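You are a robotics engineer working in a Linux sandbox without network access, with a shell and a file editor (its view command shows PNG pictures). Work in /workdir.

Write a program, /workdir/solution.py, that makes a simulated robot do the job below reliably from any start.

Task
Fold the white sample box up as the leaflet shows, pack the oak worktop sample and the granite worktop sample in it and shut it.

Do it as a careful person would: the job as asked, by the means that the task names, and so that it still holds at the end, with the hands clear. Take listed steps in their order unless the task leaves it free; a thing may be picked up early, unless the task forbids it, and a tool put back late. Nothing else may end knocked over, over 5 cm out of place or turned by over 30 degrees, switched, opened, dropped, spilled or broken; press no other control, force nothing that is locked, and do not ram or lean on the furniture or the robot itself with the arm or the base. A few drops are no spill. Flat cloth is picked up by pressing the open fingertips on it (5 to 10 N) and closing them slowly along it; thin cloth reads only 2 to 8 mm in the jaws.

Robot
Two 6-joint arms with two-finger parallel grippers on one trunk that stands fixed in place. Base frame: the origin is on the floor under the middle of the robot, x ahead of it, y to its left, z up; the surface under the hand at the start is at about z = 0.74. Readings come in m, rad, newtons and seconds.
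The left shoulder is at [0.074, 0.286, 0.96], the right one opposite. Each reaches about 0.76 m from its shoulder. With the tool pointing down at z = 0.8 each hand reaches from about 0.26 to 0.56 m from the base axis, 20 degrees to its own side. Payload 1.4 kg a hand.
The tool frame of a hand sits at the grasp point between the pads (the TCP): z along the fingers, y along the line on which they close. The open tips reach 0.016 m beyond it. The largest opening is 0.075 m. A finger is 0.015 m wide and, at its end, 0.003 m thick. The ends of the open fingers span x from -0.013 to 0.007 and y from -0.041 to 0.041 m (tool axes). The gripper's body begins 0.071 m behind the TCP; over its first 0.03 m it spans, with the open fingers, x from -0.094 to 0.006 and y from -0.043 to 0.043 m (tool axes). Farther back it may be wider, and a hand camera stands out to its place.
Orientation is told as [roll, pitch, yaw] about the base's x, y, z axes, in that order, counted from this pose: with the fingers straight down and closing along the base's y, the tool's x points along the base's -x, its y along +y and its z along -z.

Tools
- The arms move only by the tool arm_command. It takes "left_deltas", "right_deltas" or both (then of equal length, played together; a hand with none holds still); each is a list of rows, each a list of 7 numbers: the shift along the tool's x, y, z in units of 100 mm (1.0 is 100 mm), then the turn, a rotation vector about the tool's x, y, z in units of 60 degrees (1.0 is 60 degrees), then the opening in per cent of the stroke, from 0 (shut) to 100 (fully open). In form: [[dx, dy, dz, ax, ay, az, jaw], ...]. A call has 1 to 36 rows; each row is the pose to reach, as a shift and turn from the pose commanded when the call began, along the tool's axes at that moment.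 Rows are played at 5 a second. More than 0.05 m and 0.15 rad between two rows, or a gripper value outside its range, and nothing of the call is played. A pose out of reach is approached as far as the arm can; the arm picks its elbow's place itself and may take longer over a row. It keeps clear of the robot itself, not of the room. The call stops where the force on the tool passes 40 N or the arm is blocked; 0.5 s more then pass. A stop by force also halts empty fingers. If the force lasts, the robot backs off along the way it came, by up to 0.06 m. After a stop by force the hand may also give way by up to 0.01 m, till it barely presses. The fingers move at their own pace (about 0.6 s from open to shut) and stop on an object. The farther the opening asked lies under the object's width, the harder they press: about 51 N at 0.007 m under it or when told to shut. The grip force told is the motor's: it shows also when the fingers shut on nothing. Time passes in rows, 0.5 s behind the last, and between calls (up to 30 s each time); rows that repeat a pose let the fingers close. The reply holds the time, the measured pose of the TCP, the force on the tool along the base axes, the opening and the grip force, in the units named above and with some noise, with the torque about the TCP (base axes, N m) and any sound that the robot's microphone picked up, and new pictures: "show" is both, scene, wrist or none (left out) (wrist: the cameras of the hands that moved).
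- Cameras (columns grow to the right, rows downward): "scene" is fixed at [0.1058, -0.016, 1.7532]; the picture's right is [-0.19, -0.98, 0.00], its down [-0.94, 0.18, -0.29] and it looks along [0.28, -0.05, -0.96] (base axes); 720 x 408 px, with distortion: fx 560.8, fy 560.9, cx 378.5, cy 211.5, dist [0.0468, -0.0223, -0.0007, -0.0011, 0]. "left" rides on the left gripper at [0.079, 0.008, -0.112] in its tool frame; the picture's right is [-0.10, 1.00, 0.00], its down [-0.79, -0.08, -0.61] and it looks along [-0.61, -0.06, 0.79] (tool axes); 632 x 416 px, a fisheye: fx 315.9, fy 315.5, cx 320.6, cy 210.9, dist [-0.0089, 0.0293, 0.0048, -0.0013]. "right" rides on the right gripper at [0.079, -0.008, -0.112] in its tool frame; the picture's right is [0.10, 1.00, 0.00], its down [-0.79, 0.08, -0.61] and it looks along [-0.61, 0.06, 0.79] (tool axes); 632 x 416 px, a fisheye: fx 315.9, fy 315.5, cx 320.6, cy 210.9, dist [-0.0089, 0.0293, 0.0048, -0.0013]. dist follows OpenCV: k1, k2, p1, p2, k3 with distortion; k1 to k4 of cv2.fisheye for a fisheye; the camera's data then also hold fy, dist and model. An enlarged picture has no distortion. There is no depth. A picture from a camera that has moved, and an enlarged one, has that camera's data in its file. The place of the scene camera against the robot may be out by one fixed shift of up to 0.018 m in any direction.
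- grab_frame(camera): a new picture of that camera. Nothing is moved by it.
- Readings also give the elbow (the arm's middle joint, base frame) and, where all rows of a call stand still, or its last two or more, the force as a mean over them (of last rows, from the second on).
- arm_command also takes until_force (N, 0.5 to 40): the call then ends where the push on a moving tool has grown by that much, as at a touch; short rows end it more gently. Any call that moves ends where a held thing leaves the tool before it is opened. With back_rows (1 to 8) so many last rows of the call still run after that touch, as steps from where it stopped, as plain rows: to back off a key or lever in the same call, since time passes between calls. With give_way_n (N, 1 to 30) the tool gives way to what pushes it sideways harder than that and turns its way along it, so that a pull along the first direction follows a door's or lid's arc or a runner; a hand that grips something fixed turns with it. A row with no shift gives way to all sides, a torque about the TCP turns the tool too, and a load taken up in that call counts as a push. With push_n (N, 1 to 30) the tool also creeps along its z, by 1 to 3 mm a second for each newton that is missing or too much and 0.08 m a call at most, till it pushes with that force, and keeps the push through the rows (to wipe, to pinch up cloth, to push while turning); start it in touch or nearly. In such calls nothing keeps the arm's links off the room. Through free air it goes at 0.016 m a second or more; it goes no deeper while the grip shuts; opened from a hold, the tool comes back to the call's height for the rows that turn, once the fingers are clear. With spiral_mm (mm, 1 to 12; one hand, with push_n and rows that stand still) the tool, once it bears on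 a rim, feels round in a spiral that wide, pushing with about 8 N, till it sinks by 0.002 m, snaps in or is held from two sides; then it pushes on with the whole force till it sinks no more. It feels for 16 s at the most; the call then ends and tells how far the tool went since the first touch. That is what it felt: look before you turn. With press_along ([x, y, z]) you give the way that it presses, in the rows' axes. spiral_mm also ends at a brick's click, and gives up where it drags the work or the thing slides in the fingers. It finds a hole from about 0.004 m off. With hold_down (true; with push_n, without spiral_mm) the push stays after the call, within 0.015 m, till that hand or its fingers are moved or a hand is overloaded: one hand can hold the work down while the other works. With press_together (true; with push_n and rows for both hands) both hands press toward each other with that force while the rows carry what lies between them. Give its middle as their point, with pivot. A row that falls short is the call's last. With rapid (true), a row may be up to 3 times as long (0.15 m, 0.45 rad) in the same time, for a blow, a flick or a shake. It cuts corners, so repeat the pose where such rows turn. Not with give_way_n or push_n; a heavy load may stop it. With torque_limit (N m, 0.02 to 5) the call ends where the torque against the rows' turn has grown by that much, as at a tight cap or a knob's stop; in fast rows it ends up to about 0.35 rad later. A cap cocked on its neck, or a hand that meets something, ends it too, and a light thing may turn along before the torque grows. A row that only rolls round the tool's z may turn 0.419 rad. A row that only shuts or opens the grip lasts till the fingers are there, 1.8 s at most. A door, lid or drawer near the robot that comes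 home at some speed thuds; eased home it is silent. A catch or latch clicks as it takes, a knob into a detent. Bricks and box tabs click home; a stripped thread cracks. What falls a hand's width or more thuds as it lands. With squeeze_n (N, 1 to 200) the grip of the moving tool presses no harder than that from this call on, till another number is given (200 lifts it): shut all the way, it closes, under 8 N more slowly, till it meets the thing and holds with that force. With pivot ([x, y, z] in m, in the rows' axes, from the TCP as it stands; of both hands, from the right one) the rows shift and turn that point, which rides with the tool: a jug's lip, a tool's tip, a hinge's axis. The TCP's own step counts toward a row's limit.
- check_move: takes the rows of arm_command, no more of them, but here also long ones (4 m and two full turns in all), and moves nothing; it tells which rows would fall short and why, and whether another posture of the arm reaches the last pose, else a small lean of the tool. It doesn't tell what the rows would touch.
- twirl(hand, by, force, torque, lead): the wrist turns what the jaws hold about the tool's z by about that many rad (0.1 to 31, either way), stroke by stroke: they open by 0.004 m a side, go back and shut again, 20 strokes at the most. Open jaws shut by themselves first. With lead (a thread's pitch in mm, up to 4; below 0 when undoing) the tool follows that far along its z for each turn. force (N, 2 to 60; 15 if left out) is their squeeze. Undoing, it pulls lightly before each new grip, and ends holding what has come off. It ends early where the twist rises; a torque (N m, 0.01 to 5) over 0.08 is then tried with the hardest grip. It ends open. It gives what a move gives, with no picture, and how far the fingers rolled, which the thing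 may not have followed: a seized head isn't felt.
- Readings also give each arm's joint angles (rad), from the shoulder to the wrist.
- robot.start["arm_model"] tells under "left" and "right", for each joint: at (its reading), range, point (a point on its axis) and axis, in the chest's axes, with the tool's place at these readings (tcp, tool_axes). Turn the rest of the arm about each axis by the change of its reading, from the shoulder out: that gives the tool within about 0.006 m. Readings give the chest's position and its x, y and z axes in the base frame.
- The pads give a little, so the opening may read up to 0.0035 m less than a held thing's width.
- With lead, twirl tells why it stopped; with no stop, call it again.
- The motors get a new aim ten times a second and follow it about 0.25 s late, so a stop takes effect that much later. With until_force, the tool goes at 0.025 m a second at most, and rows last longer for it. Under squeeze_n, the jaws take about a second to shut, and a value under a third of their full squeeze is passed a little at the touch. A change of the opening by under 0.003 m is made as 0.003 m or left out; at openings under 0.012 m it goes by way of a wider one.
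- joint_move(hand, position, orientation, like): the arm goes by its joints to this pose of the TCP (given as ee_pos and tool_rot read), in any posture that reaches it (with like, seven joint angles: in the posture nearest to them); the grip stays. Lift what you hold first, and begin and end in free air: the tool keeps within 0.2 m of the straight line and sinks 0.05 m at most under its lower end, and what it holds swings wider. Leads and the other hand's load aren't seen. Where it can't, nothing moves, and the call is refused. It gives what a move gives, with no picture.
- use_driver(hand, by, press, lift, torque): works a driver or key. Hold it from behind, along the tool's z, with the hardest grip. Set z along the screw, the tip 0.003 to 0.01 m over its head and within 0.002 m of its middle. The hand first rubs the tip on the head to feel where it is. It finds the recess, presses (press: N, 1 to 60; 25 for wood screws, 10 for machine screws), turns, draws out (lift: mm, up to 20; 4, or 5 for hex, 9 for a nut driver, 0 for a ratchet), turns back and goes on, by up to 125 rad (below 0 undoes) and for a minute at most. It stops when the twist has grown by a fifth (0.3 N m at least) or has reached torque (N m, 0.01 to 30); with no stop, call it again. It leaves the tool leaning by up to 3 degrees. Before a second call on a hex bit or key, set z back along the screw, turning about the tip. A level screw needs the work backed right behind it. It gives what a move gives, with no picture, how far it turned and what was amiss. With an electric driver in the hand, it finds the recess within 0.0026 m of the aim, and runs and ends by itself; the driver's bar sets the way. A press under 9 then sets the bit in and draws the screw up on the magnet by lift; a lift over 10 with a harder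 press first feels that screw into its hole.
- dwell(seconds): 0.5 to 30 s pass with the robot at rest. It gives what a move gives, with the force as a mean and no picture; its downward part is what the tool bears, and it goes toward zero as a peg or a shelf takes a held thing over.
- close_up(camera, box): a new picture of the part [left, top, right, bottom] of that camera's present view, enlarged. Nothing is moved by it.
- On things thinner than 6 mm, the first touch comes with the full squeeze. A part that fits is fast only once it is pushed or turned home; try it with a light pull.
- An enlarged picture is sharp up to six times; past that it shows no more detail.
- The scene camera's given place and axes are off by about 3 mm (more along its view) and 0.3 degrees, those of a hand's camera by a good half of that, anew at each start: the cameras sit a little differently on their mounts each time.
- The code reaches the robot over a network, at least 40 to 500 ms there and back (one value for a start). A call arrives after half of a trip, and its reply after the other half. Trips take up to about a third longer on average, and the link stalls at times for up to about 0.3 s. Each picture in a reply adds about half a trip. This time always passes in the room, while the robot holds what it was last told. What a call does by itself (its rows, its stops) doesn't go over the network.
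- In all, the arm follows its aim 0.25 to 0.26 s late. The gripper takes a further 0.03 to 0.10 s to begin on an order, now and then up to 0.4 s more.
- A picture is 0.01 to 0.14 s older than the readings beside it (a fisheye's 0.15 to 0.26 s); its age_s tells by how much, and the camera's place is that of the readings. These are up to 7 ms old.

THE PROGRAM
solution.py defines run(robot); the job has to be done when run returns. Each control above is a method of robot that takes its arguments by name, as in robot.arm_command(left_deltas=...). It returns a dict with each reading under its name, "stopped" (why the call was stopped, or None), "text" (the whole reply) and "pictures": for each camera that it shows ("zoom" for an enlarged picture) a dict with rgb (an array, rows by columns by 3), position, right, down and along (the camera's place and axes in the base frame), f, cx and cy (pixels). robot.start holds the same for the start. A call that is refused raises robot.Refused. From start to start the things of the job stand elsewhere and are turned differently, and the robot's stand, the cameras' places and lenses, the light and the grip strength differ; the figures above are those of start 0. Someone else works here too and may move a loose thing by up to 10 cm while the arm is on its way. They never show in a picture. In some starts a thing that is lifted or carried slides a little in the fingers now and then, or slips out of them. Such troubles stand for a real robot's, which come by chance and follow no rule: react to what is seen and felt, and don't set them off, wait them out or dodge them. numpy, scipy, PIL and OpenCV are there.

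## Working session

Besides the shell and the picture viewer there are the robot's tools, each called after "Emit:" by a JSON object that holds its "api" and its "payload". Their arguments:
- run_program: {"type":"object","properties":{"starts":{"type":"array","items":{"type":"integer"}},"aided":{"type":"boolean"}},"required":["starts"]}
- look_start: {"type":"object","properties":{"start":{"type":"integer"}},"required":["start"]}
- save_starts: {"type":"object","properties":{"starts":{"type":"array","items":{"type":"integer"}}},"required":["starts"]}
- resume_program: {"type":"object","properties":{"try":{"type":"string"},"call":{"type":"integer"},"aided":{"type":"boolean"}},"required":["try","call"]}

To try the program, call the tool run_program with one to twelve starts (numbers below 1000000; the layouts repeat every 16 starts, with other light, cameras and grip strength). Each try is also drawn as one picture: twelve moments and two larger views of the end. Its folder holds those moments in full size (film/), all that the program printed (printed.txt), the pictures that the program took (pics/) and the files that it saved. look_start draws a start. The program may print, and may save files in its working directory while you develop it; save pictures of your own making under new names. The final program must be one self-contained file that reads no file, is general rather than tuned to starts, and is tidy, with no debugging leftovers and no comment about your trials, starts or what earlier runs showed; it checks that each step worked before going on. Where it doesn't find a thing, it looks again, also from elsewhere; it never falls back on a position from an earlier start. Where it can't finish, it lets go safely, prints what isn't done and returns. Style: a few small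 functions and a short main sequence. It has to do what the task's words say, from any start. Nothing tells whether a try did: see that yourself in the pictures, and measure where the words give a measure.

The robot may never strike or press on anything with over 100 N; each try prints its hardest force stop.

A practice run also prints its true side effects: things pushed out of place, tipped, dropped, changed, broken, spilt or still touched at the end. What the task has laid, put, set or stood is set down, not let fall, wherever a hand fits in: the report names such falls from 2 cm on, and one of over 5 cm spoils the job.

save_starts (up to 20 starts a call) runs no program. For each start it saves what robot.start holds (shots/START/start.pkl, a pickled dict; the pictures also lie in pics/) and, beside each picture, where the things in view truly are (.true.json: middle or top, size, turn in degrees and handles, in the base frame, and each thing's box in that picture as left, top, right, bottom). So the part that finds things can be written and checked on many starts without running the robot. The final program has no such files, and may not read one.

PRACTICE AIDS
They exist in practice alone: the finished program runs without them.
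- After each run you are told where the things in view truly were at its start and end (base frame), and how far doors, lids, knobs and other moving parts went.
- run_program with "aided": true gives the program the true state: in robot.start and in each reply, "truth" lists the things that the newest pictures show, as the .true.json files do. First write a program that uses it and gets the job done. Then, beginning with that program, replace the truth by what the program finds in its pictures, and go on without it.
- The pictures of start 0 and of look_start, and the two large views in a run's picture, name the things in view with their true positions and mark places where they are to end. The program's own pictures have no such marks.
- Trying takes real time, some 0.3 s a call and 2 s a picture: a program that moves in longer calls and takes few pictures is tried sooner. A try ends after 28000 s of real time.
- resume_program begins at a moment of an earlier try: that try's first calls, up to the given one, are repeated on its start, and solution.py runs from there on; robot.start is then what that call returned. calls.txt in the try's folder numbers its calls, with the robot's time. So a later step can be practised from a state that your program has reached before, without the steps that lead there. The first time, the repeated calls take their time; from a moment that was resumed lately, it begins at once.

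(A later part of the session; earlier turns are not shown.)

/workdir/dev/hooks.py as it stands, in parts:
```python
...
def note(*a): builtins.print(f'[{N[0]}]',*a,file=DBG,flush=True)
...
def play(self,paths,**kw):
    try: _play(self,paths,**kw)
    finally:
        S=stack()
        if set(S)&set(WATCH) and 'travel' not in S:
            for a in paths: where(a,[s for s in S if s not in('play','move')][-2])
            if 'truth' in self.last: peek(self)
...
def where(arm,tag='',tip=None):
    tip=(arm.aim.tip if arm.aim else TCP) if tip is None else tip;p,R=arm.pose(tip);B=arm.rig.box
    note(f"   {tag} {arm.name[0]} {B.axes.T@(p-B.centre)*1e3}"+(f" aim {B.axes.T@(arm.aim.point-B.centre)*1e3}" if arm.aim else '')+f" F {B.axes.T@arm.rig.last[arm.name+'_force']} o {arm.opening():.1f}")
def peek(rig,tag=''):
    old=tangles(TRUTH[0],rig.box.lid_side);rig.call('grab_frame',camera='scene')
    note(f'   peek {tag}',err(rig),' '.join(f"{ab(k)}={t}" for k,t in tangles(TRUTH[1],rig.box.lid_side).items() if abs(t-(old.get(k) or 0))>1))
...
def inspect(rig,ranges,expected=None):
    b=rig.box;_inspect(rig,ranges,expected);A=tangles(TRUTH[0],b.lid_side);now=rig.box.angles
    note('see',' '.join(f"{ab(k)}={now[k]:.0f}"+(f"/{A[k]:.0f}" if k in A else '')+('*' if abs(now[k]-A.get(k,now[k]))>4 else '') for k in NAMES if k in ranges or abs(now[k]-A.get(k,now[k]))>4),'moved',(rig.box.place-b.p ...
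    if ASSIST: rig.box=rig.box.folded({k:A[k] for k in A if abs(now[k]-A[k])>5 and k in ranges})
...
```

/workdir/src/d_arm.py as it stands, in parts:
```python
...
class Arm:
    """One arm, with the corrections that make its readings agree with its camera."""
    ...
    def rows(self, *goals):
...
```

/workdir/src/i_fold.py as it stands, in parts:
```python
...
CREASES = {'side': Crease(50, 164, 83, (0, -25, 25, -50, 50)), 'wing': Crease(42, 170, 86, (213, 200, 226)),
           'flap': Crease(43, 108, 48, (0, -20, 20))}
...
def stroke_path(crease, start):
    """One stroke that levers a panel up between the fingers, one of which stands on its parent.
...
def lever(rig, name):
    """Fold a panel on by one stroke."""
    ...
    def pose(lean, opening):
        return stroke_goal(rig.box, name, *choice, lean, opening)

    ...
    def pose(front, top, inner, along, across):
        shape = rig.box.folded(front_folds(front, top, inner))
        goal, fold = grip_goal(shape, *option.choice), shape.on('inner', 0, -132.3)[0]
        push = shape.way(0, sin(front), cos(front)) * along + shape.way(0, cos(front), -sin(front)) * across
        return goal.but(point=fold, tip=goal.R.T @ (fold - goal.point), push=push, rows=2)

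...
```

```bash
cd /workdir; cat src/i_fold.py src/j_lid.py
```

```text
# ------------------------------------------------------------------- folding

# A panel that is levered up: its length, how far it is bent, the least angle that it
# must spring back to, and places along its hinge where the hand may stand.
Crease = namedtuple('Crease', 'length goal least stands')
CREASES = {'side': Crease(50, 164, 83, (0, -25, 25, -50, 50)), 'wing': Crease(42, 170, 86, (213, 200, 226)),
           'flap': Crease(43, 108, 48, (0, -20, 20))}
STROKE_LEAN = 35


def stroke_path(crease, start):
    """One stroke that levers a panel up between the fingers, one of which stands on its parent.

    Returns how far inside the hinge that finger stands, whether the stroke gets
    to the goal, and rows of the fold's angle, the hand's lean and the opening.
    """
    length, goal = crease[:2]
    inset, leans = min(52, 70 - length * cos(start)), np.linspace(0, STROKE_LEAN, 8)
    reach = (length * sin(start) + 1.5 + inset * sin(leans)) / length
    last, square = reach[-1] > 1.15, STROKE_LEAN + 90
    angles = np.minimum(goal, leans + np.degrees(np.arcsin(np.minimum(reach, 1))))
    end = goal if last else angles[-1]
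    if last:
        angles = np.linspace(start, min(goal, square), 8)
    path = [(angle, lean, min(OPEN, inset * cos(lean) + length * cos(angle - lean) + 1.5))
            for angle, lean in zip(angles, leans)]
    for angle in np.linspace(angles[-1], end, int((end - angles[-1]) / 7) + 2)[1:]:
        radius = inset * sin(STROKE_LEAN)
        x, z = inset + radius * cos(angle) + 1.4 * sin(angle), radius * sin(angle) - 1.4 * cos(angle) - 1.4
        path.append((angle, np.degrees(np.arctan2(z, x)), np.hypot(x, z)) if angle > square else path[-1])
    return inset, last, path


def stroke_goal(box, name, inset, stand, skew, flip, lean, opening):
    """The pose of a stroke, given by the fingertip that stands inside the hinge."""
    panel = PANELS[name]
    outward = box.way(*panel.outward, 0)
    hinge = np.cross(outward, UP)
    R = about(hinge, lean) @ about(outward, skew) @ frame(-UP, flip * hinge)
    foot = np.array(panel.outward) * (panel.hinge - inset) + np.abs(panel.outward[::-1]) * stand
    return Goal(box.at(*foot, 3), R, tip=finger(R, -outward, opening + 2) + (leading(R, -UP) - TIP) * [1, 0, 0])


def plan_stroke(rig, name, start):
    crease = CREASES[name.split()[-1]]
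    inset, _, path = stroke_path(crease, start)
    clouds = [obstacles(rig, {name: angle}) for angle in (start, path[3][0], path[7][0], path[-1][0])]

    def options():
        for stand, skew, flip in itertools.product(crease.stands, (0, -10, 10, -20, 20, -30, 30), (1, -1)):
            pose = functools.partial(stroke_goal, rig.box, name, inset, stand, skew, flip)
            first, leaning = pose(0, OPEN), [pose(*path[k][1:]) for k in (3, 7, -1)]
            stations = [(first.up(0.065), clouds[0]), *zip([first, *leaning], clouds),
                        (pose(STROKE_LEAN, OPEN).up(0.03), clouds[0])]
            for arm in rig.arms:
                cost = max(0, 22 - arm.strength(leaning[1])) / 10 + abs(skew) / 60 + abs(stand - crease.stands[0]) / 400
                yield Option(arm, (inset, stand, skew, flip), cost, stations)

    return choose(options())


def lever(rig, name):
    """Fold a panel on by one stroke."""
    crease, start = CREASES[name.split()[-1]], max(0, rig.box.angles[name])
    inset, last, path = stroke_path(crease, start)
    arm, choice = plan_stroke(rig, name, start)[:2]
    flat = start < 6

    def pose(lean, opening):
        return stroke_goal(rig.box, name, *choice, lean, opening)

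    park(arm.other)
    travel(arm, pose(-3.5 * flat, OPEN).up(0.065).but(jaw=OPEN))
    align(arm)
    press, inward = -22 * UP, rig.box.way(*PANELS[name].outward, 0) * (-2.5 if flat else -2)
    arm.move(*touch_down(pose(-3.5 * flat, OPEN), 13), Goal(push=press, rows=3))
    pinch = 0 if last else 15 if flat else 8
    opening = min(OPEN, inset + crease.length * cos(start) + 1.5)
    goals = [pose(-3.5 * flat, opening).but(jaw=opening - pinch, push=press + inward),
             pose(0.5 * flat, opening).but(push=press + inward, rows=8 if flat else 1)]
    goals += [pose(lean, gap).but(jaw=gap - pinch, push=press + inward * (1 + (angle > 110)))
              for angle, lean, gap in path[1:]]
    free = pose(STROKE_LEAN, OPEN).but(jaw=OPEN)
    goals += [Goal(push=press + inward, rows=3), pose(*path[7][1:]).but(jaw=path[7][2], push=press, rows=3),
              free.but(push=0.6 * press, rows=4), Goal(push=0.3 * press, rows=2), Goal(rows=2), free.up(0.03),
              pose(STROKE_LEAN / 2, OPEN).up(0.065)]
    arm.move(*goals, squeeze_n=24 if last else 9)


def hold_lid(rig, busy=None, steady=False):
    hold(rig.lid_arm, [(0, 215, 3), (-30, 215, 3), (0, 190, 3)], 20, 1, busy=busy, steady=steady)


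def fold_ear(rig, name, goal=160):
    """Swing an ear well in, so that it springs back to square, while the other hand holds the box."""
    side, (_, end) = PANELS[name].parent, PANELS[name].outward
    across, start, rest = PANELS[side].outward[0], rig.box.angles[name], 0.6 * (goal - 15)
    arm = rig.front_arm if end < 0 else rig.lid_arm

    def cost(skew, flip):
        return abs(skew) / 60 + 0.3 * (flip * across * end > 0) + (end > 0 and skew * across > 0)

    def options():
        for lead in (0, 14, 28):
            shapes = [rig.box.folded({side: 89, name: angle}) for angle in (*np.linspace(start + lead, goal, 6), rest)]
            for option in grip_options(arm, shapes, name, [(130 * across, 117.3 * end)], (-across, 0), cost=cost):
                yield option._replace(choice=(lead, option.choice), cost=option.cost + lead / 20)

    option = choose(options())
    lead, choice = option.choice
    park(arm)
    if end < 0:
        hold_lid(rig, sweep(option))
    else:
        hold(arm.other, [(0, -73, 52), (-45, -73, 52), (45, -73, 52)], 14, -1, (35, 25, 45), sweep(option))
    pose = take(option._replace(choice=choice), {side: 89, name: start + lead}, 38 + 1.2 * lead)
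    there = [pose({side: 89, name: angle}).but(push=-1.5 * UP) for angle in np.linspace(start + lead, goal, 12)[1:]]
    back = [pose({side: 89, name: angle}) for angle in np.linspace(goal, rest, 5)[1:]]
    arm.move(*there, there[-1].but(rows=4))
    arm.move(*back, *letting_go(back[-1], 27))
    lift_off(arm.other)


def front_folds(front, top, inner, *_):
    return {'front': front, 'top': top, 'inner': inner}


# The three folds of the front wall, and the forces along the wall and across it that crease them.
FRONT_PATH = ((14, 10, 6, 0, 1), (20, 25, 8, 0.3, 4), (26, 50, 8, 0, 5), (26, 75, 8, 0, 4), (22, 102, 8, 0, 2),
              (40, 84, 6, 2, 2), (60, 66, 3, 3.5, 2), (84, 50, 0, 4.5, 3), (65, 52, 0, 2, 1), (46, 54, 0, 0, 0))


def reach_under_front(option):
    """Get one finger under the flat front edge while the other hand tips the box up by its side."""
    arm, rig = option.arm, option.arm.rig
    R = grip_goal(rig.box.folded(front_folds(0, 36, 0)), *option.choice).R
    park(arm.other)
    travel(arm, Goal(rig.box.at(0, -196, 50), R, 36, tip=finger(R, -UP, 40)))
    align(arm)
    spots = [(-127, y) for y in (10, 30, 50)]
    side = take(choose(grip_options(arm.other, [rig.box], 'near side', spots, (1, 0)), body(arm)), {}, 38, True)({})
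    arm.other.move(side.up(0.028).but(push=0.6 * UP, rows=4))
    arm.move(Goal(rig.box.at(0, -196, 6)), Goal(rows=2), Goal(rig.box.at(0, -166, 6), rows=4), Goal())
    arm.other.move(side.but(rows=4), *letting_go(side))


def crease_front(rig):
    """Grip the front's end and bend its top fold and its foot, so that it stays half curled."""
    arm, box = rig.front_arm, rig.box
    shapes = [box.folded(front_folds(*FRONT_PATH[k])) for k in (0, 2, 4, 7, 9)]
    option = choose(grip_options(arm, shapes, 'inner', [(0, -175)], (0, 1), (0, -12, 12, -25, 25)))

    def pose(front, top, inner, along, across):
        shape = rig.box.folded(front_folds(front, top, inner))
        goal, fold = grip_goal(shape, *option.choice), shape.on('inner', 0, -132.3)[0]
        push = shape.way(0, sin(front), cos(front)) * along + shape.way(0, cos(front), -sin(front)) * across
        return goal.but(point=fold, tip=goal.R.T @ (fold - goal.point), push=push, rows=2)

    if box.on('inner', 0, -181)[0][2] < TABLE + 0.02:
        reach_under_front(option)
        hold_lid(rig, sweep(option), steady=True)
        first = grip_goal(rig.box.folded(front_folds(*FRONT_PATH[0])), *option.choice)
        arm.move(first.but(jaw=0, push=1.5 * UP, rows=4), Goal(push=1.5 * UP, rows=2))
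        if arm.opening() < 1:
            raise Setback('the fingers missed the card')
    else:
        hold_lid(rig, sweep(option))
        take(option, {}, 45)
    path = [pose(*row) for row in FRONT_PATH]
    arm.move(*path[1:3], path[2], *path[3:5], path[4])
    arm.move(*path[5:8], path[7].but(rows=4), *path[8:], *letting_go(path[-1].but(push=None), 34))
    lift_off(arm.other)


# The three folds as the front is rolled over, and the force inwards and upwards.
ROLL_PATH = ((78, 86, 6, 1, -4.5), (84, 98, 8, 2, -6.5), (89, 110, 9, 2.5, -7.5), (90, 119, 12, 3, -7.5),
             (90, 120, 22, 3, -7), (90, 120, 31, 3, -7), (90, 102, 54, 3, -6), (90, 82, 80, 3, -5), (90, 66, 105, 3, -4))


def roll_path(box):
    """Rows of the outer fingertip's place, the span to the inner one and the force, for rolling the front over."""
    def tips(*folds):
        shape = box.folded(front_folds(*folds))
        return shape.on('front', 0, -99.5, -1.5)[0], *shape.on('inner', 0, -162.3, -1.5)

    outer, inner, _ = tips(*ROLL_PATH[0])
    span, now = inner - outer, [box.angles[name] for name in ('front', 'top', 'inner')]
    path = [(tips(*now)[1] - span + box.way(0, *shift) * MM, span, None) for shift in ((-25, 45), (-22, 0))]
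    for *folds, force in ((*now, 0), (60, 64, 2, 1.2), (72, 75, 4, 3)):
        _, inner, R = tips(*folds)
        path.append((inner - span, span, force * R[:, 2]))
    for row in ROLL_PATH:
        outer, inner, _ = tips(*row)
        path.append((outer, inner - outer, box.way(0, *row[3:])))
    return path


def roll_front(rig):
    """Raise the curled front between the open fingers and close them, so that it rolls over the ears."""
    arm, points = rig.front_arm, obstacles(rig, front_folds(90, 90, 90))

    def poses(skew, flip):
        for point, span, push in roll_path(rig.box):
            way, opening = unit(span), np.linalg.norm(span) / MM
            R = about(way, skew) @ frame(np.cross(way, rig.box.way(1, 0, 0)) * rig.box.lid_side, rig.box.way(flip, 0, 0))
            yield Goal(point, R, opening, push, 2, finger(R, -way, opening))

    option = choose(Option(arm, choice, abs(choice[0]) / 60, [(goal, points) for goal in poses(*choice)])
                    for choice in itertools.product((0, -12, 12, -25, 25), (1, -1)))
    park(arm)
    hold_lid(rig, sweep(option))
    travel(arm, next(poses(*option.choice)))
    align(arm)
    path = list(poses(*option.choice))
    for part in (path[1:6], path[6:9], path[9:11], path[11:]):
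        arm.move(*part, part[-1])
    last = path[-1]
    arm.move(last.but(R=frame(-UP, last.R[:, 0]), jaw=0, tip=last.tip * [1, 0.6, 1], rows=3), Goal(push=last.push, rows=3))
    start = arm.relax()
    arm.move(start, Goal(jaw=52), Goal(rows=2), start.up(0.06))
    lift_off(arm.other)


def lock_front(rig):
    """Press the rolled front down till its tabs are home."""
    arm = rig.front_arm
    park(arm.other)
    hold(arm, [(0, -72.5, 52)], 8, -1, (0, 8))
    for force in (15, 22, 29):
        arm.move(Goal(push=-force * UP, rows=3), Goal(push=-force * UP, rows=2), pressing=True)
        if arm.aim is None:
            break
    lift_off(arm)
    rig.box, rig.locked = rig.box.folded(front_folds(90, 90, 90)), rig.clicked


# ------------------------------------------------------------------- the lid

def lift_lid(rig, busy_floor, goal=60):
    """Lift the flat lid by a wing, far enough for the fingers to get under it afterwards."""
    arm, rest = rig.lid_arm, 0.6 * (goal - 22)
    shapes = [rig.box.folded({'back': angle}) for angle in (*np.linspace(0, goal, 5), rest)]
    option = choose(option for name, s in (('near wing', -1), ('far wing', 1)) for option in grip_options(
        arm, shapes, name, [(113 * s, 238)], (-s, 0), [skew * s for skew in (35, 50, 20, 60)],
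        lambda skew, flip: abs(abs(skew) - 40) / 100))
    busy_floor(sweep(option))
    pose = take(option, {}, 34)
    there = [pose({'back': angle}).but(push=rig.box.way(0, -sin(angle), cos(angle)))
             for angle in np.linspace(0, goal, 9)[1:]]
    back = [pose({'back': angle}) for angle in np.linspace(goal, rest, 5)[1:]]
    arm.move(*there, there[-1].but(push=1.3 * there[-1].push, rows=3), *back, *letting_go(back[-1], 30))


def hold_floor(rig, busy):
    park(rig.lid_arm)
    hold(rig.front_arm, [(0, 10, 3), (0, -10, 3)], 14, -1, (45, 38, 52), busy)


def loosen_lid(rig):
    lift_lid(rig, lambda busy: hold_floor(rig, busy))
    lift_off(rig.front_arm)


def push_goal(box, back, lid, heading, spin, gap=0):
    """The pose in which the shut fingertips push the lid from behind, or wait a gap short of it."""
    point, axes = box.folded({'back': back, 'lid': lid}).on('lid', 0, 247.7, -1.4 - gap)
    lean, way = np.interp(back + lid, (40, 90, 180), (72, 62, 30)), box.way(sin(heading), -cos(heading), 0)
    R = frame(way * sin(lean) - UP * cos(lean), box.way(-cos(heading), -sin(heading), 0)) @ about(UP, spin * box.lid_side)
    return Goal(point, R, 0, 2 * axes[:, 2] * (gap == 0), 3, leading(R, axes[:, 2]))


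def plan_push(rig, path):
    clouds = [obstacles(rig, {'back': back, 'lid': lid}) for back, lid in path]
    return choose(Option(rig.lid_arm, choice, abs(choice[0] - 20) / 100,
                         [(push_goal(rig.box, *folds, *choice), points) for folds, points in zip(path, clouds)])
                  for choice in itertools.product((20, 0, 35), (0, 90, 180, 270)))


def push_lid(rig, option, path, steady=False):
    """Push the lid through pairs of angles of the back and the lid."""
    arm = option.arm
    travel(arm, push_goal(rig.box, *path[0], *option.choice, 15).moved(rig.box.way(0, 0.06, 0)))
    align(arm, steady)
    goals = [push_goal(rig.box, *folds, *option.choice) for folds in path[1:]]
    arm.move(push_goal(rig.box, *path[0], *option.choice, 15), *goals, goals[-1].but(rows=2))


def raise_back(rig):
    """Push the back wall upright against the ears, and ease it off again."""
    path = [(rig.box.angles['back'], rig.box.angles['lid']), (50, 0), (70, 0), (91, 8)]
    option = plan_push(rig, path)
    hold_floor(rig, sweep(option))
    push_lid(rig, option, path)
    clear = push_goal(rig.box, 36, 0, *option.choice, 10)
    option.arm.move(push_goal(rig.box, 70, 0, *option.choice).but(push=None), clear,
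                    clear.moved(rig.box.way(0, 0.05, 0)))
    lift_off(rig.front_arm)


def fork_goal(arm, lid, force=0, reach=60, rise=0, opening=None):
    """The pose with one fingertip on the lid and the other behind the back wall, which it keeps upright."""
    box = arm.rig.box
    point, axes = box.folded({'back': 90, 'lid': lid}).on('lid', 0, 125.7 + reach, -1.4)
    span = point - box.at(0, 78.6, 38 + rise)
    opening = min(OPEN, opening or np.linalg.norm(span) / MM)
    across = box.way(1, 0, 0) * np.sign(box.way(1, 0, 0) @ arm.aim.R[:, 0])
    z = np.cross(across, span)
    R = frame(-np.sign(z[2]) * z, across)
    return Goal(point, R, opening, 2.5 * axes[:, 2] - box.way(0, force, 0), 4, finger(R, span, opening))


def shut_lid(rig):
    """Bring the lid down with one hand while the other steers its flap in behind the front, then press it home."""
    pusher, guide, angles = rig.lid_arm, rig.front_arm, rig.box.angles
    lid = min(angles['lid'], 42)
    path = [(angles['back'], angles['lid'])] + [(back, lid) for back in (50, 70, 90) if back > angles['back']]
    path += [(90, (lid + 42) / 2), (90, 42)]
    option = plan_push(rig, path)
    park(pusher)
    hold(guide, [(0, -75, 52)], 10, -1, (50,), sweep(option))
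    push_lid(rig, option, path, steady=True)
    pusher.move(fork_goal(pusher, 50, 0, 100, 30, 20), fork_goal(pusher, 56, 0, 60, 20, OPEN),
                fork_goal(pusher, 56, opening=OPEN), fork_goal(pusher, 56))
    box = rig.box

    def flap(angle, gap=0):
        return box.folded({'back': 90, 'lid': 56, 'flap': angle}).on('flap', 0, 298.7, -1.4 - gap)[0]

    near = flap(angles['flap'], 12)
    guide.move(Goal(box.at(0, -78, 54), rows=3, tip=TIP), Goal(box.at(0, -115, 70)),
               Goal(near - box.way(0, 0.03, 0)), Goal(near))
    stages = [(56, flap(angles['flap']), 0), (56, flap(min(angles['flap'] + 20, 85)), 1.5), (56, flap(90), 3),
              (56, flap(104), 4), (64, box.at(0, -54, 80), 4), (71, box.at(0, -56, 67), 4),
              (78, box.at(0, -58, 59), 4), (80, box.at(0, -76, 60), 0)]
    for part in (stages[:4], stages[4:5], stages[5:6], stages[6:7], stages[7:]):
        rig.play({pusher: pusher.rows(*(fork_goal(pusher, lid, force) for lid, _, force in part)),
                  guide: guide.rows(*(Goal(point, push=box.way(0, force, 0), rows=4) for _, point, force in part))})
    guide.move(Goal(box.at(0, -110, 75)), Goal(box.at(0, -90, 100)), Goal(box.at(0, -50, 88)),
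               Goal(box.at(0, -50, 72), rows=3), Goal(box.at(0, -52, 52), push=-4 * UP, rows=6),
               Goal(push=-12 * UP, rows=4))
    start = pusher.relax()
    pusher.move(start.moved(box.way(0, 5, 10) * MM).but(jaw=OPEN), start.up(0.06))
    start = guide.relax()
    guide.move(start.but(rows=6), start.up(0.01).but(rows=6), start.up(0.08))
```

```bash
cd /workdir; cat src/k_samples.py src/z_main.py; cat dev/hooks.py dev/mk.sh dev/h1.py; cat runs/090_start3/dbg.txt | head -60
```

```text
# --------------------------------------------------------------- the samples

SAMPLE_LOOKOUTS = ((0.45, 0.36), (0.45, 0.5), (0.45, 0.16), (0.58, 0.3), (0.33, 0.3))
GRIP_HEIGHT = 0.019
# A place for a sample: x, y and yaw, the height of what it lies on there, and its drawback.
Spot = namedtuple('Spot', 'place height cost')


def sight_samples(rig, view, names):
    """Note the named samples that a picture shows, and the bare table; returns the names found."""
    table, (foot, right, left) = ground(view), rig.leaflet
    rig.bare |= table.seen & (table.paler < 0.13) & (table.brighter > -0.6)
    x, y = np.moveaxis(PLAN, -1, 0)
    allowed = (x > rig.table_edge) & (abs(y) < 0.65) & ~((x > foot) & (y > right) & (y < left))
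    found = []
    for name in names:
        score, place = spot_sample(name, view, allowed)
        if score > 0.55:
            rig.samples[name] = place
            found.append(name)
    return found


def find_samples(rig, names):
    """Look for the samples, first where they last were, then all over the table."""
    missing = list(names)
    spots = [rig.samples.pop(name)[:2] for name in names if name in rig.samples]
    for x, y in spots + [(x, y * side) for x, y in SAMPLE_LOOKOUTS for side in (1, -1)]:
        arm = rig.arms[int(y < 0)]
        park(arm.other)
        with contextlib.suppress(Setback):
            view = face(arm, np.array([x, y, TABLE]), 0.38, (-60, -90, -30, 0))
            missing = [name for name in missing if name not in sight_samples(rig, view, [name])]
        if not missing:
            return
    raise Unfinished(f'the {missing[0]} sample was not found')


def footprint(place):
    corners = np.array(list(itertools.product(np.linspace(-0.5, 0.5, 5), (-0.5, 0, 0.5), [0]))) * SAMPLE
    return corners @ about(UP, place[2]).T + [*place[:2], TABLE]


def on_box(box, place):
    """A sample's outline in the box's own millimetres."""
    return (footprint(place) - box.centre) @ box.axes / MM


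def packed(rig, name):
    return (abs(on_box(rig.box, rig.samples[name])[:, :2]) < (92, 82)).all()


def work_place(rig):
    """The box at the place where both hands can best work on it."""
    x, side = min(max(0.395, rig.table_edge + 0.09), rig.leaflet[0] - 0.182), rig.box.lid_side
    return Box(x, -0.035 * side, 90 - 87 * side, rig.box.angles)


def in_the_way(rig, place, margin=0):
    """Whether a sample here would be met by the hands at their work, or by the box on its way there."""
    goal = work_place(rig)
    x, y, _ = on_box(goal, place).T
    if ((abs(x) < np.where(y > -230, 165, 100) + margin) & (y > -340 - margin) & (y < 345 + margin)).any():
        return True
    way = [rig.box.shifted((goal.place - rig.box.place) * share).surface()[:, :2] for share in np.linspace(0, 1, 5)]
    return np.linalg.norm(np.vstack(way)[:, None] - footprint(place)[:, :2], axis=2).min() < (22 + margin) * MM


def side_spots(rig, name):
    """Places on the bare table, out of the way, the nearest first."""
    table = cv2.erode(cv2.morphologyEx(np.uint8(rig.bare), cv2.MORPH_CLOSE, np.ones((21, 21))), np.ones((35, 35)))
    here, others = rig.samples[name], [place for other, place in rig.samples.items() if other != name]
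    spots = []
    for x, y in itertools.product(np.arange(0.34, 0.51, 0.04), np.sign(here[1]) * np.arange(0.38, 0.53, 0.02)):
        cell = np.int32(np.round(([x, y] - PLAN[0, 0]) / CELL))
        if table[tuple(cell)] and all(np.hypot(*(place[:2] - (x, y))) > 0.14 for place in others):
            spots += [Spot(np.array([x, y, yaw]), 0, np.hypot(*(here[:2] - (x, y))) + abs(x - 0.42) + abs(yaw - 90) / 900)
                       for yaw in (90, 45, 135, 0) if not in_the_way(rig, (x, y, yaw), 15)]
    return sorted(spots, key=lambda spot: spot.cost)[:6]


def box_spots(rig, name):
    """The free half of the box."""
    box = rig.box
    taken = [on_box(box, place)[:, 0].mean() for other, place in rig.samples.items() if other != name and packed(rig, other)]
    far = taken[0] < 0 if taken else (rig.samples[name][1] - box.place[1]) * box.lid_side < 0
    return [Spot(np.r_[box.at(36 if far else -36, 4, 0)[:2], box.place[2] + 90], CARD * MM, 0)]


def sample_goal(place, height, turn, lean):
    R = about(UP, place[2] + turn) @ about([0, 1, 0], lean) @ DOWN
    return Goal(np.array([*place[:2], TABLE + height + GRIP_HEIGHT]), R, tip=TCP)


def carry_path(start, end, points):
    """Goals from one place to another, as low as the things between allow."""
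    turn = rotation_vector(end.R @ start.R.T)
    shares = np.linspace(0, 1, int(np.linalg.norm(end.point - start.point) / 0.04) + 2)
    line = start.point + shares[:, None] * (end.point - start.point)
    near = np.linalg.norm(line[:, None, :2] - points[:, :2], axis=2) < 0.1
    heights = np.maximum(np.where(near, points[:, 2], 0).max(1, initial=0) + 0.018, TABLE + 0.016) + GRIP_HEIGHT
    return [Goal(np.r_[point[:2], height], rotation(turn * share) @ start.R, tip=TCP)
            for point, height, share in zip(line, heights, shares)]


def plan_carry(rig, name, spots):
    """Choose the arm, the spot and the grip, in which the jaws may square the sample up by a twist."""
    here = rig.samples[name]
    points = obstacles(rig, without=name)

    def options():
        for spot, lean, twist, turn, end_turn in itertools.product(
                spots, (0, -15, 15, -30, 30, -45, 45), (0, -12, 12, -24, 24), (0, 180), (0, 180)):
            start, end = sample_goal(here, 0, turn + twist, lean), sample_goal(spot.place, spot.height, end_turn, lean)
            turning = np.linalg.norm(rotation_vector(end.R @ start.R.T))
            stations = [(goal, points) for goal in (start.up(0.07), start, end, end.up(0.08), *carry_path(start, end, points))]
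            for arm in rig.arms:
                yield Option(arm, (spot, turn + twist, end_turn, lean),
                             spot.cost + abs(lean) / 60 + abs(twist) / 30 + turning / 10, stations)

    return choose(options())


def hover_over(rig, name, spots):
    """Bring the open hand over a sample, and follow it if it has been moved meanwhile."""
    for _ in range(4):
        option, planned = plan_carry(rig, name, spots(rig, name)), rig.samples[name]
        park(option.arm.other)
        travel(option.arm, option.stations[0][0].but(jaw=OPEN))
        if not sight_samples(rig, option.arm.look(), [name]):
            find_samples(rig, [name])
        elif np.linalg.norm(rig.samples[name][:2] - planned[:2]) < 0.02 and abs(sin(rig.samples[name][2] - planned[2])) < 0.14:
            rig.samples[name][2] -= 180 * round((rig.samples[name][2] - planned[2]) / 180)
            return option
    raise Setback('the sample would not keep still')


def carry_sample(rig, name, spots):
    """Pick a sample up, carry it low to one of the spots and set it down."""
    option = hover_over(rig, name, spots)
    arm, (spot, turn, end_turn, lean) = option.arm, option.choice
    start, end = sample_goal(rig.samples[name], 0, turn, lean), sample_goal(spot.place, spot.height, end_turn, lean)
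    path = carry_path(start, end, obstacles(rig, without=name))
    arm.move(start.up(0.03), start.but(rows=3), Goal(), Goal(jaw=0), Goal(rows=3))
    if not 44 < arm.opening() < 56:
        raise Setback('the fingers missed the sample')
    weight = UP * {'oak': 0.7, 'granite': 2.7}[name]
    try:
        arm.move(*(goal.but(push=weight) for goal in path), Goal(push=weight, rows=2), carrying=True)
        if arm.opening() < 44:
            raise Setback('the sample slipped out')
        arm.move(end.up(0.01).but(push=weight, rows=3), end.up(-3 * MM).but(push=-UP, rows=3), Goal(push=-UP),
                 carrying=True)
    finally:
        rig.samples[name] = np.r_[arm.pose()[0][:2], spot.place[2]]
    arm.move(Goal(jaw=63), Goal(rows=2), end.up(0.1))


# ------------------------------------------------------------------- the job

def ensure(rig, what, done, action, check, tries=4):
    """Repeat an action till a look shows that it has worked."""
    for _ in range(tries):
        if done():
            return
        try:
            action()
        except Setback as setback:
            print(f'{what}: {setback}; looking again')
            let_go(rig)
        check()
    if not done():
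        raise Unfinished(f'could not {what}')


def slide_box(rig):
    """Grip a standing side and slide the box to the work place."""
    def way():
        return [rig.box.shifted((work_place(rig).place - rig.box.place) * share) for share in np.linspace(0, 1, 4)]

    sides = [(name, PANELS[name].outward[0]) for name in ('near side', 'far side') if rig.box.angles[name] > 70]
    option = choose(option for (name, s), arm in itertools.product(sides, rig.arms)
                    for option in grip_options(arm, way(), name, [(122 * s, y) for y in (30, 0, 50, -30)], (-s, 0)))
    park(option.arm.other)
    take(option, {}, 38)
    path = [grip_goal(shape, *option.choice).but(rows=4) for shape in way()[1:]]
    option.arm.move(*path, Goal(rows=2), *letting_go(path[-1]))


def tidy_up(rig):
    """Clear the samples out of the way and bring the box to the work place, once it can be gripped."""
    def placed():
        x, y, yaw = rig.box.place - work_place(rig).place
        return np.hypot(x, y) < 0.014 and abs(yaw) < 4.5

    if max(rig.box.angles['near side'], rig.box.angles['far side']) < 80:
        return
    for name in list(rig.samples):
        ensure(rig, f'move the {name} sample aside', lambda: packed(rig, name) or not in_the_way(rig, rig.samples[name]),
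               lambda: carry_sample(rig, name, side_spots), lambda: find_samples(rig, [name]))
    ensure(rig, 'slide the box within reach', placed, lambda: slide_box(rig), lambda: inspect(rig, {}))


def fold(rig, what, action, least, ranges, expected=None, tries=4):
    """Repeat an action till the folds have their least angles; ranges tell what the folds may come to."""
    def prepared_action():
        tidy_up(rig)
        action()

    ensure(rig, what, lambda: all(rig.box.angles[name] >= angle for name, angle in least.items()),
           prepared_action, lambda: inspect(rig, ranges, expected), tries)


def fold_up(rig, name):
    fold(rig, f'fold the {name} up', lambda: lever(rig, name), {name: CREASES[name.split()[-1]].least},
         {name: (0, 110)}, tries=10)


def fold_sides(rig):
    """Begin with the side that is easier to reach where the box happens to lie."""
    def trouble(name):
        try:
            return max(plan_stroke(rig, name, angle).cost for angle in (0, 60)) - rig.box.angles[name]
        except Setback:
            return np.inf

    for name in sorted(('near side', 'far side'), key=trouble):
        fold_up(rig, name)


def fold_ears(rig, end):
    for name in (f'near {end} ear', f'far {end} ear'):
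        fold(rig, f'fold the {name} in', lambda: fold_ear(rig, name), {name: 78}, {name: (0, 110)}, {name: 87})


def fold_front(rig):
    ranges = {'front': (0, 96), 'top': (0, 110), 'inner': (-6, 112)}
    fold(rig, 'raise the front wall', lambda: crease_front(rig), {'front': 33, 'top': 33}, ranges, front_folds(45, 47, 0))
    fold(rig, 'roll the front wall over', lambda: roll_front(rig), {'front': 84, 'inner': 70}, ranges,
         front_folds(90, 80, 98))
    ensure(rig, 'lock the front wall', lambda: rig.locked, lambda: lock_front(rig), lambda: inspect(rig, {}))


def fold_box(rig):
    fold_sides(rig)
    fold_ears(rig, 'front')
    fold_front(rig)
    fold_ears(rig, 'back')
    for name in ('near wing', 'far wing', 'flap'):
        fold_up(rig, name)
    ranges = {'back': (0, 70), 'lid': (-4, 30)}
    fold(rig, 'lift the lid', lambda: loosen_lid(rig), {'back': 14}, ranges, {'back': 19})
    fold(rig, 'raise the back wall', lambda: raise_back(rig), {'back': 28}, ranges, {'back': 35})


def pack_samples(rig):
    def look_again(name):
        inspect(rig, {})
        find_samples(rig, [name])

    def carry(name):
        tidy_up(rig)
        carry_sample(rig, name, box_spots)

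    for name in ('oak', 'granite'):
        ensure(rig, f'pack the {name} sample', lambda: packed(rig, name), lambda: carry(name), lambda: look_again(name), 6)


def shut_box(rig):
    fold(rig, 'shut the lid', lambda: shut_lid(rig), {'back': 82, 'lid': 85},
         {'back': (10, 94), 'lid': (0, 100), 'flap': (0, 100)}, {'back': 88, 'lid': 94, 'flap': 86})


def run(robot):
    rig = Rig(robot)
    try:
        survey(rig)
        find_samples(rig, ('oak', 'granite'))
        fold_box(rig)
        pack_samples(rig)
        shut_box(rig)
        print('The box is folded, packed and shut.')
    except (Unfinished, Setback) as trouble:
        print(f'Not finished: {trouble}.')
        let_go(rig)
    with contextlib.suppress(Setback):
        park(*rig.arms)


# ---- development hooks
import pickle, time, traceback, builtins
np.set_printoptions(precision=1, suppress=True, linewidth=200)
LOG=[];VIEWS=[];N=[0];TRUTH=[{},{}];RIG=[None];ASSIST=False;FROM=None;WATCH=();DBG=open('dbg.txt','w')
def note(*a): builtins.print(f'[{N[0]}]',*a,file=DBG,flush=True)
def print(*a): note('!!',*a);builtins.print(f'[{N[0]}]',str(a[0])[:110])
TN={'left side':'near side','right side':'far side','left front ear':'near front ear','right front ear':'far front ear','left back ear':'near back ear','right back ear':'far back ear','front wall':'front','wall top':'top','inner wall':'inner','back wall':'back','lid':'lid','lid flap':'flap','left lid wing':'near wing','right lid wing':'far wing'}
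def tr(r):
    T=r['truth'] if isinstance(r['truth'],list) else r['truth']['things']
    return {t['name'].replace('white sample box','box').replace('box ',''):t for t in T}
def tangles(T,side):
    A={TN[k]:t['now'] for k,t in T.items() if k in TN}
    return A if side>0 else {k.replace('near','X').replace('far','near').replace('X','far'):v for k,v in A.items()}
def ab(k): return ''.join(w[0] for w in k.split()) if ' ' in k else k
def plain(x):
    if isinstance(x,tuple) and hasattr(x,'_fields'): return ('NT',type(x).__name__,tuple(x))
    return x
def state(rig):
    return pickle.dumps(([{k:plain(v) for k,v in vars(a).items() if k!='rig'} for a in rig.arms],{k:np.packbits(v) if k=='bare' else v for k,v in vars(rig).items() if k not in('robot','arms','last','box')},None if rig.box is None else (rig.box.place,rig.box.angles),{k:v for k,v in rig.last.items() if k not in('pictures','arm_model','truth')}))
def restore(robot,run,n):
    log=pickle.load(open(f'/workdir/runs/{run}/log.pkl','rb'));arms,d,box,last=pickle.loads(log[n])
    st=robot.start;robot.start=last;rig=Rig(robot);robot.start=st;d['bare']=np.unpackbits(d['bare'])[:rig.bare.size].reshape(rig.bare.shape)>0;vars(rig).update(d);rig.box=box and Box(*box[0],box[1])
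    for a,v in zip(rig.arms,arms): vars(a).update({k:globals()[x[1]](*x[2]) if isinstance(x,tuple) and len(x)==3 and isinstance(x[0],str) else x for k,x in v.items()})
    LOG[:]=log[:n];N[0]=n;return rig
def stack(): return [f.name for f in traceback.extract_stack()]
_call=Rig.call
def call(self,tool,**kw):
    LOG.append(state(self));RIG[0]=self
    try: r=_call(self,tool,**kw)
    except Setback: LOG.pop();raise
    N[0]+=1
    if r.get('stopped'): note('STOP',r['stopped'][:90],stack()[-5:-2])
    if 'out of reach' in r['text']: note([l[:150] for l in r['text'].split('\n') if 'out of reach' in l])
    if re.search('heard',r['text']): note(re.findall('heard.{0,30}',r['text']))
    if tool=='joint_move': note('swing')
    if tool=='grab_frame' and 'truth' in r: TRUTH[:]=[{**TRUTH[0],**tr(r)},tr(r)]
    return r
Rig.call=call
_play=Rig.play
def play(self,paths,**kw):
    try: _play(self,paths,**kw)
    finally:
        S=stack()
        if set(S)&set(WATCH) and 'travel' not in S:
            for a in paths: where(a,[s for s in S if s not in('play','move')][-2])
            if 'truth' in self.last: peek(self)
Rig.play=play
_look=Arm.look
def look(self):
    v=_look(self);b=self.rig.box;v.n=N[0]
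    VIEWS.append(dict(n=N[0],hand=self.name,lens=v.lens,jpg=cv2.imencode('.png',v.rgb)[1],mounted=v.mounted,pivot=v.pivot,free=np.packbits(v.free),joints=v.joints,mount=v.mount,box=b and (b.place,dict(b.angles)),truth=TRUTH[-1],tag=stack()[-6:-2]));v.rec=VIEWS[-1];return v
Arm.look=look
def err(rig):
    b=TRUTH[0].get('box')
    if not b or not rig.box: return ''
    return f"err {(rig.box.place[:2]-b['centre'][:2])*1e3} {(rig.box.place[2]-b['yaw']+90)%180-90:.1f}"
def where(arm,tag='',tip=None):
    tip=(arm.aim.tip if arm.aim else TCP) if tip is None else tip;p,R=arm.pose(tip);B=arm.rig.box
    note(f"   {tag} {arm.name[0]} {B.axes.T@(p-B.centre)*1e3}"+(f" aim {B.axes.T@(arm.aim.point-B.centre)*1e3}" if arm.aim else '')+f" F {B.axes.T@arm.rig.last[arm.name+'_force']} o {arm.opening():.1f}")
def peek(rig,tag=''):
    old=tangles(TRUTH[0],rig.box.lid_side);rig.call('grab_frame',camera='scene')
    note(f'   peek {tag}',err(rig),' '.join(f"{ab(k)}={t}" for k,t in tangles(TRUTH[1],rig.box.lid_side).items() if abs(t-(old.get(k) or 0))>1))
_align=align
def align(arm,steady=False):
    rig=arm.rig;b=rig.box
    try: _align(arm,steady)
    finally:
        d=(rig.box.place-b.place)*[1e3,1e3,1];e=arm.fix*[1e3,1e3,1e3,57,57,57]
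        if WATCH or abs(np.r_[d[:2],e[:3]]).max()>3.5 or abs(d[2])>1.2 or not arm.fix.any(): note(' align',stack()[-3],arm.name[0],d,e,err(rig))
_best=best_fit
def best_fit(guesses,views,ranges):
    b=_best(guesses,views,ranges);views[0].rec.update(ranges=ranges,guesses=[(g.place,g.angles) for g in guesses]);AG[0]=b and [f'{agreement(b,v):.2f}' for v in views];return b
AG=[0]
_inspect=inspect
def inspect(rig,ranges,expected=None):
    b=rig.box;_inspect(rig,ranges,expected);A=tangles(TRUTH[0],b.lid_side);now=rig.box.angles
    note('see',' '.join(f"{ab(k)}={now[k]:.0f}"+(f"/{A[k]:.0f}" if k in A else '')+('*' if abs(now[k]-A.get(k,now[k]))>4 else '') for k in NAMES if k in ranges or abs(now[k]-A.get(k,now[k]))>4),'moved',(rig.box.place-b.place)*[1e3,1e3,1],err(rig),*(AG[0] or ()))
    if ASSIST: rig.box=rig.box.folded({k:A[k] for k in A if abs(now[k]-A[k])>5 and k in ranges})
_sight=sight_samples
def sight_samples(rig,view,names):
    f=_sight(rig,view,names)
    for n in names:
        t=TRUTH[1].get(n+' worktop sample');p=rig.samples.get(n)
        note(n,(p*[1e3,1e3,1] if n in f else 'none'),t and (f"err {(p[:2]-t['centre'][:2])*1e3} {(p[2]-t['yaw']+90)%180-90:.0f}" if n in f else t['centre']))
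    return f
_choose=choose
def choose(options,busy=None):
    who=stack()[-3];o=_choose(options,busy)
    if WATCH and who!='face': note(' plan',who,o.arm.name,str(o.choice)[-60:],round(2-o.cost,2))
    return o
def main(rig):
    if rig.box is None: survey(rig);note('survey',err(rig),rig.table_edge,rig.leaflet)
    if not rig.samples: find_samples(rig,('oak','granite'))
    fold_box(rig);pack_samples(rig);shut_box(rig);print('done');park(*rig.arms)
def run(robot):
    rig=restore(robot,*FROM) if FROM else Rig(robot);t=time.time()
    try: main(rig)
    except (Unfinished,Setback) as e: print('END '+str(e));note(traceback.format_exc()[-900:])
    except Exception: print('CRASH');note(traceback.format_exc()[-1500:])
    note('real',round(time.time()-t));LOG.append(state(rig));pickle.dump(LOG,open('log.pkl','wb'));pickle.dump(VIEWS,open('views.pkl','wb'))
cat /workdir/src/[a-z]_*.py /workdir/dev/hooks.py /workdir/dev/$1 > /workdir/solution.py
ASSIST=True
[42] survey err [-5.8 -1.5] -0.3 0.25200000000000017 (np.float64(0.6080000000000005), np.float64(-0.20399999999999913), np.float64(0.22800000000000048))
[44] oak [496. 300. 129.] err [-4.  5.] 1
[44] granite none [0.479, -0.438, 0.75]
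[47] granite [ 480. -440.  162.] err [ 1. -2.] 0
[51] STOP stopped in row 7 (right hand): the force on the tool passed its limit at 40 N (the reading ['move', 'play', 'play']
[51] !! fold the far side up: stopped in row 7 (right hand): the force on the tool passed its limit at 40 N (the readings are from after the stop); the commanded pose is now the measured one; looking again
[57] see fs=1/1 moved [ 2.5 -1.2 -0.2] err [-4.4 -1.1] 0.5 1.00 0.98
[65] see fs=19/20 moved [2.8 0.4 0.2] err [-4.2 -2.3] -0.4 1.00 0.98
[72] see fs=33/35 moved [-0.3  0.9 -0. ] err [-5.1 -2.5] 0.3 1.00 0.99
[79] see fs=48/52* moved [ 3.2 -1.9 -0.4] err [-5.1 -3.2] 0.1 1.00 0.94
[81]  align lever r [-3.7  1.9  0.3] [-0.2 -1.1 -0.5  0.3 -0.1 -0. ] err [-8.8 -1.3] 0.4
[86] see fs=73/71 moved [ 3.  -0.8 -0.3] err [-3.9 -2.1] 0.1 0.99 0.88
[93] see fs=78/77 moved [-3.3 -1.2 -0.6] err [-4.  -2.8] -0.2 0.99 0.86
[95]  align lever r [-1.7  3.5  0.3] [-0.2  0.3 -1.2  0.4 -0.3 -0.1] err [-5.7  0.7] 0.0
[100] see fs=81/80 moved [-1.1 -2.4 -0.4] err [-4.8 -2.7] -0.4 0.98 0.82
[103] oak [496. 296. 129.] err [-4.  1.] 1
[109] oak [420. 376.  90.] err [-2.  0.] 1
[120] see  moved [-35.4 124.2  11.8] err [-6.2 -2.4] -0.4 0.99
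[123] swing
[129] see fs=83/81 moved [-1.8 -1.6 -0.3] err [-4.1 -1.5] 0.2 0.99 0.94
[136] see fs=83/82 moved [-1.1 -1.5 -0.7] err [-4.4 -1.6] -0.1 0.99 0.92
[144] see ns=19/20 moved [ 1.8 -0.7 -0.2] err [-6.9 -2. ] -0.1 0.96 0.92
[146]  align lever r [-1.5  5.   0.5] [-0.3  0.5  0.2  0.1 -0.1  0.1] err [-8.4  3. ] 0.4
[151] see ns=32/34 moved [ 2.1 -5.  -0.5] err [-5.3 -1.9] -0.1 0.93 0.93
[154]  align lever l [ 0.1  3.8 -0.2] [-0.1  0.1  0.3  0.1 -0.5 -0.2] err [-5.2  1.9] -0.3
[159] see ns=49/50 moved [-2.2 -2.3  0.3] err [-6.4 -0.4] 0.1 0.98 0.96
[167] see ns=68/70 moved [ 0.9 -1.1 -0.2] err [-4.8 -1.9] -0.0 0.77 0.93
[174] see ns=73/76 moved [ 0.3  1.1 -0.1] err [-4.7 -0.9] -0.1 0.85 0.94
[181] see ns=76/78 moved [ 0.3  0.3 -0. ] err [-5.2 -1.9] -0.1 0.86 0.94
[188] see ns=78/80 moved [-0.3  1.1  0. ] err [-4.8 -2.1] -0.1 0.90 0.95
[195] see ns=78/81 moved [ 3.4 -1.5  0.5] err [-4.3 -1.8] 0.4 0.88 0.95
[202] see ns=79/81 moved [ 0.2  1.2 -0. ] err [-4.8 -1.7] 0.4 0.89 0.95
[209] see ns=79/82 moved [ 1.3 -0.1 -0. ] err [-4.1 -2. ] 0.4 0.89 0.95
[209] !! END could not fold the near side up
[209]    fold_up(rig, name)
    ~~~~~~~^^^^^^^^^^^
  File "solution.py", line 1758, in fold_up
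    fold(rig, f'fold the {name} up', lambda: lever(rig, name), {name: CREASES[name.split()[-1]].least},
    ~~~~^^^^^^^^^^^^^^^^^^^^^^^^^^^^^^^^^^^^^^^^^^^^^^^^^^^^^^^^^^^^^^^^^^^^^^^^^^^^^^^^^^^^^^^^^^^^^^^
         {name: (0, 110)}, tries=10)
         ^^^^^^^^^^^^^^^^^^^^^^^^^^^
  File "solution.py", line 1753, in fold
    ensure(rig, what, lambda: all(rig.box.angles[name] >= angle for name, angle in least.items()),
    ~~~~~~^^^^^^^^^^^^^^^^^^^^^^^^^^^^^^^^^^^^^^^^^^^^^^^^^^^^^^^^^^^^^^^^^^^^^^^^^^^^^^^^^^^^^^^^
           prepared_action, lambda: inspect(rig, ranges, expected), tries)
           ^^^^^^^^^^^^^^^^^^^^^^^^^^^^^^^^^^^^^^^^^^^^^^^^^^^^^^^^^^^^^^^
  File "solution.py", line 1716, in ensure
    raise Unfinished(f'could not {what}')
<run_path>.Unfinished: could not fold the near side up

[209] real 528
```

```bash
cd /workdir; ls -t dev | head -8; cat dev/h2.py; tail -32 runs/089_start8/dbg.txt | cut -c1-170; cat dev/v0.py; grep -n "def stroke\|def lever\|def side" dev/lib*.py
```

```text
hooks.py
t2.py
h2.py
dbg.txt
t5.py
t4.py
h1.py
t3.py
FROM=('088_start8',48);WATCH=()
def split(self,*goals,**o):
    for g in goals:
        self.rig.play({self:self.rows(g)},**o);where(self);note(self.rig.last[self.name+'_grasp_force'],self.rig.last[self.name+'_ft_torque'])
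def main(rig):
    Arm.move=split;lever(rig,'near side',50,164,(0,-25,25,-50,50));inspect(rig,{'near side':(0,110)})
[58]     l [-70.3   8.3  -1.4] aim [-66.4  -0.    3. ] F [-5.2  1.2 22.3] o 64.3
[58] 11.1 [0.11, -0.97, 0.2]
[59]     l [-69.9   8.3  -1.5] aim [-66.4  -0.    3. ] F [-5.8 -0.7 23.3] o 63.8
[59] 9.1 [0.09, -0.99, 0.25]
[60]     l [-69.1   7.5  -1.2] aim [-66.4  -0.    3. ] F [-6.4  0.1 22.7] o 63.4
[60] 6.4 [0.08, -1.0, 0.24]
[61]     l [-68.2   6.6  -0.9] aim [-66.4  -0.    3. ] F [-3.4 -1.  22. ] o 62.6
[61] 9.3 [0.17, -0.8, 0.14]
[62]     l [-67.9   6.4  -1.1] aim [-66.4  -0.    3. ] F [-6.2  0.3 22.2] o 62.0
[62] 6.0 [0.12, -0.83, 0.07]
[63]     l [-67.5   6.1  -1.2] aim [-66.4  -0.    3. ] F [-4.1 -0.6 22. ] o 60.9
[63] 8.2 [0.12, -0.7, 0.03]
[64]     l [-67.5   5.9  -1.2] aim [-66.4  -0.    3. ] F [-5.8 -0.6 22.6] o 59.6
[64] 7.9 [0.18, -0.5, 0.02]
[65]     l [-67.7   5.7  -1.5] aim [-66.4  -0.    3. ] F [-4.4  0.8 22.6] o 58.0
[65] 7.2 [0.1, -0.34, 0.07]
[66]     l [-67.3   5.5  -0.9] aim [-66.4  -0.    3. ] F [-4.7 -0.2 20.1] o 58.0
[66] 6.7 [0.07, -0.25, 0.07]
[67]     l [-67.4   5.6  -1.3] aim [-66.4  -0.    3. ] F [-4.6 -0.4 20.1] o 58.0
[67] 7.1 [0.12, -0.31, -0.01]
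[68]     l [-71.3   5.7   0.6] aim [-66.4  -0.    3. ] F [ 0.1 -1.3 20. ] o 64.7
[68] 0.0 [0.06, -0.33, -0.02]
[69]     l [-72.9   4.4   2.5] aim [-66.4  -0.    3. ] F [-1.   1.5 12.4] o 74.3
[69] 0.1 [0.05, -0.37, 0.02]
[70]     l [-72.4   4.5   4.1] aim [-66.4  -0.    3. ] F [-3.   1.2  7.2] o 74.6
[70] 0.0 [0.06, -0.05, 0.07]
[71]     l [-73.    3.3   6. ] aim [-66.4  -0.    3. ] F [ 5.6 -1.7  0.6] o 74.8
[71] 0.0 [0.03, -0.05, 0.02]
[72]     l [-66.9  -1.4  62.8] aim [-66.4  -0.   63. ] F [-0.6  1.2 -1.7] o 75.0
[72] 0.2 [-0.09, 0.04, 0.01]
[75] see ns=22/23 moved [-3.1 -0.5  0. ] err [1.5 3. ] -0.2 0.94 0.98
[75] real 36
import pickle,numpy as np,sys,time,glob
for f in sorted(glob.glob('/workdir/src/[a-z]_*.py')): exec(compile(open(f).read(),f,'exec'))
np.set_printoptions(precision=1, suppress=True, linewidth=200)
OLD=dict(ls='near side',rs='far side',lfe='near front ear',rfe='far front ear',lbe='near back ear',rbe='far back ear',lw='near wing',rw='far wing')
def overlay(box,v):
    im=cv2.resize(v.rgb[...,::-1],None,fx=1.5,fy=1.5,interpolation=cv2.INTER_CUBIC).copy();e=visible_edges(box,v);s=support(box,v)
    im[cv2.resize(v.free,None,fx=1.5,fy=1.5,interpolation=cv2.INTER_NEAREST)==0,0]=160
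    for p,k in zip(e.pixels,s): cv2.circle(im,tuple(np.int32(((p+0.5)*1.5-0.5)*16)),14,(0,int(255*k),int(255*(1-k))),-1,cv2.LINE_AA,4)
    return im
def tile(I,cols=2,name='/tmp/a.png'):
    I=list(I)
    while len(I)%cols: I.append(I[0]*0)
    cv2.imwrite(name,np.vstack([np.hstack(I[i:i+cols]) for i in range(0,len(I),cols)]))
def load_view(d):
    fx,fy,cx,cy,k=d['lens'];rgb=cv2.imdecode(d['jpg'],1);v=View(dict(f=fx,fy=fy,cx=cx,cy=cy,dist=k,rgb=rgb),*d['mounted'],d['pivot'])
    v.free=np.unpackbits(d['free'])[:rgb.shape[0]*rgb.shape[1]].reshape(rgb.shape[:2]);v.joints,v.mount=d['joints'],d['mount'];return v
def views_of(run): return pickle.load(open(f'/workdir/runs/{run}/views.pkl','rb'))
```

```bash
cd /workdir; cat > dev/h2.py <<'E'
FROM=('090_start8',79);WATCH=()
_move=Arm.move
def split(self,*goals,**o):
    if len(goals)<10: return _move(self,*goals,**o)
    n=len(goals)
    for part in (goals[:5],goals[5:9],goals[9:11],goals[11:13],goals[13:n-6],goals[n-6:n-5],goals[n-5:]):
        if not part: continue
        self.rig.play({self:self.rows(*part)},**o);where(self);R=self.pose()[1];note('jaw',self.aim.jaw,self.rig.last[self.name+'_grasp_force'],self.rig.last[self.name+'_ft_torque'],self.rig.box.axes.T@R[:,2]*100,self.rig.box.axes.T@self.aim.R[:,2]*100);peek(self.rig)
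def main(rig):
    Arm.move=split;note(stroke_path(CREASES['side'],69));lever(rig,'near side');inspect(rig,{'near side':(0,110)})
E
sh dev/mk.sh h2.py; grep -n "def " dev/lib2.py | head -40
```

```text
2:def rect(x0,x1,y0,y1): return [(x0,y0),(x1,y0),(x1,y1),(x0,y1)]
3:def mirror(P): return P+[(-x,y) for x,y in P[::-1]]
17:def panel(g,name,ang=None):
23:def rim(P,step=8):
26:def cloud(g,**ang):
34:def clearance(g,p,R,pts,HAND=HAND):
41:def balls(h,t):
44:def body(a):
46:def apart(A,B): return (np.linalg.norm(A[:,None,:3]-B[:,:3],axis=2)-A[:,None,3]-B[:,3]).min()
47:def rate(g,a,poses,busy=None):
57:def strength(a,p,R):
61:def best(g,options,tag='',busy=None):
70:def go(a,p,R,f=(0,0,TIP),jaw=None):
84:def park(a):
87:def other(a): return a.g.L if a.h=='right' else a.g.R
88:def see(g,tag='',cam='scene',quiet=False):
98:def bend(name,t): return {'top':t/2,'inner':t/2} if name=='top' else {name:t}
99:def angle(g,name): return sum(g.mem['ang'].get(k,0) for k in bend(name,0))
100:def ratchet(g,name,L,goal,along,base=None,ph1=35,dmax=52,dbg=False,hold=3,ph0=-3.5,sq=9,fb=15,fl=2.5):
113:    def setup(y,be,flip):
118:    def options():
139:def crease(g,name,L,rest,goal,along,**kw):
```

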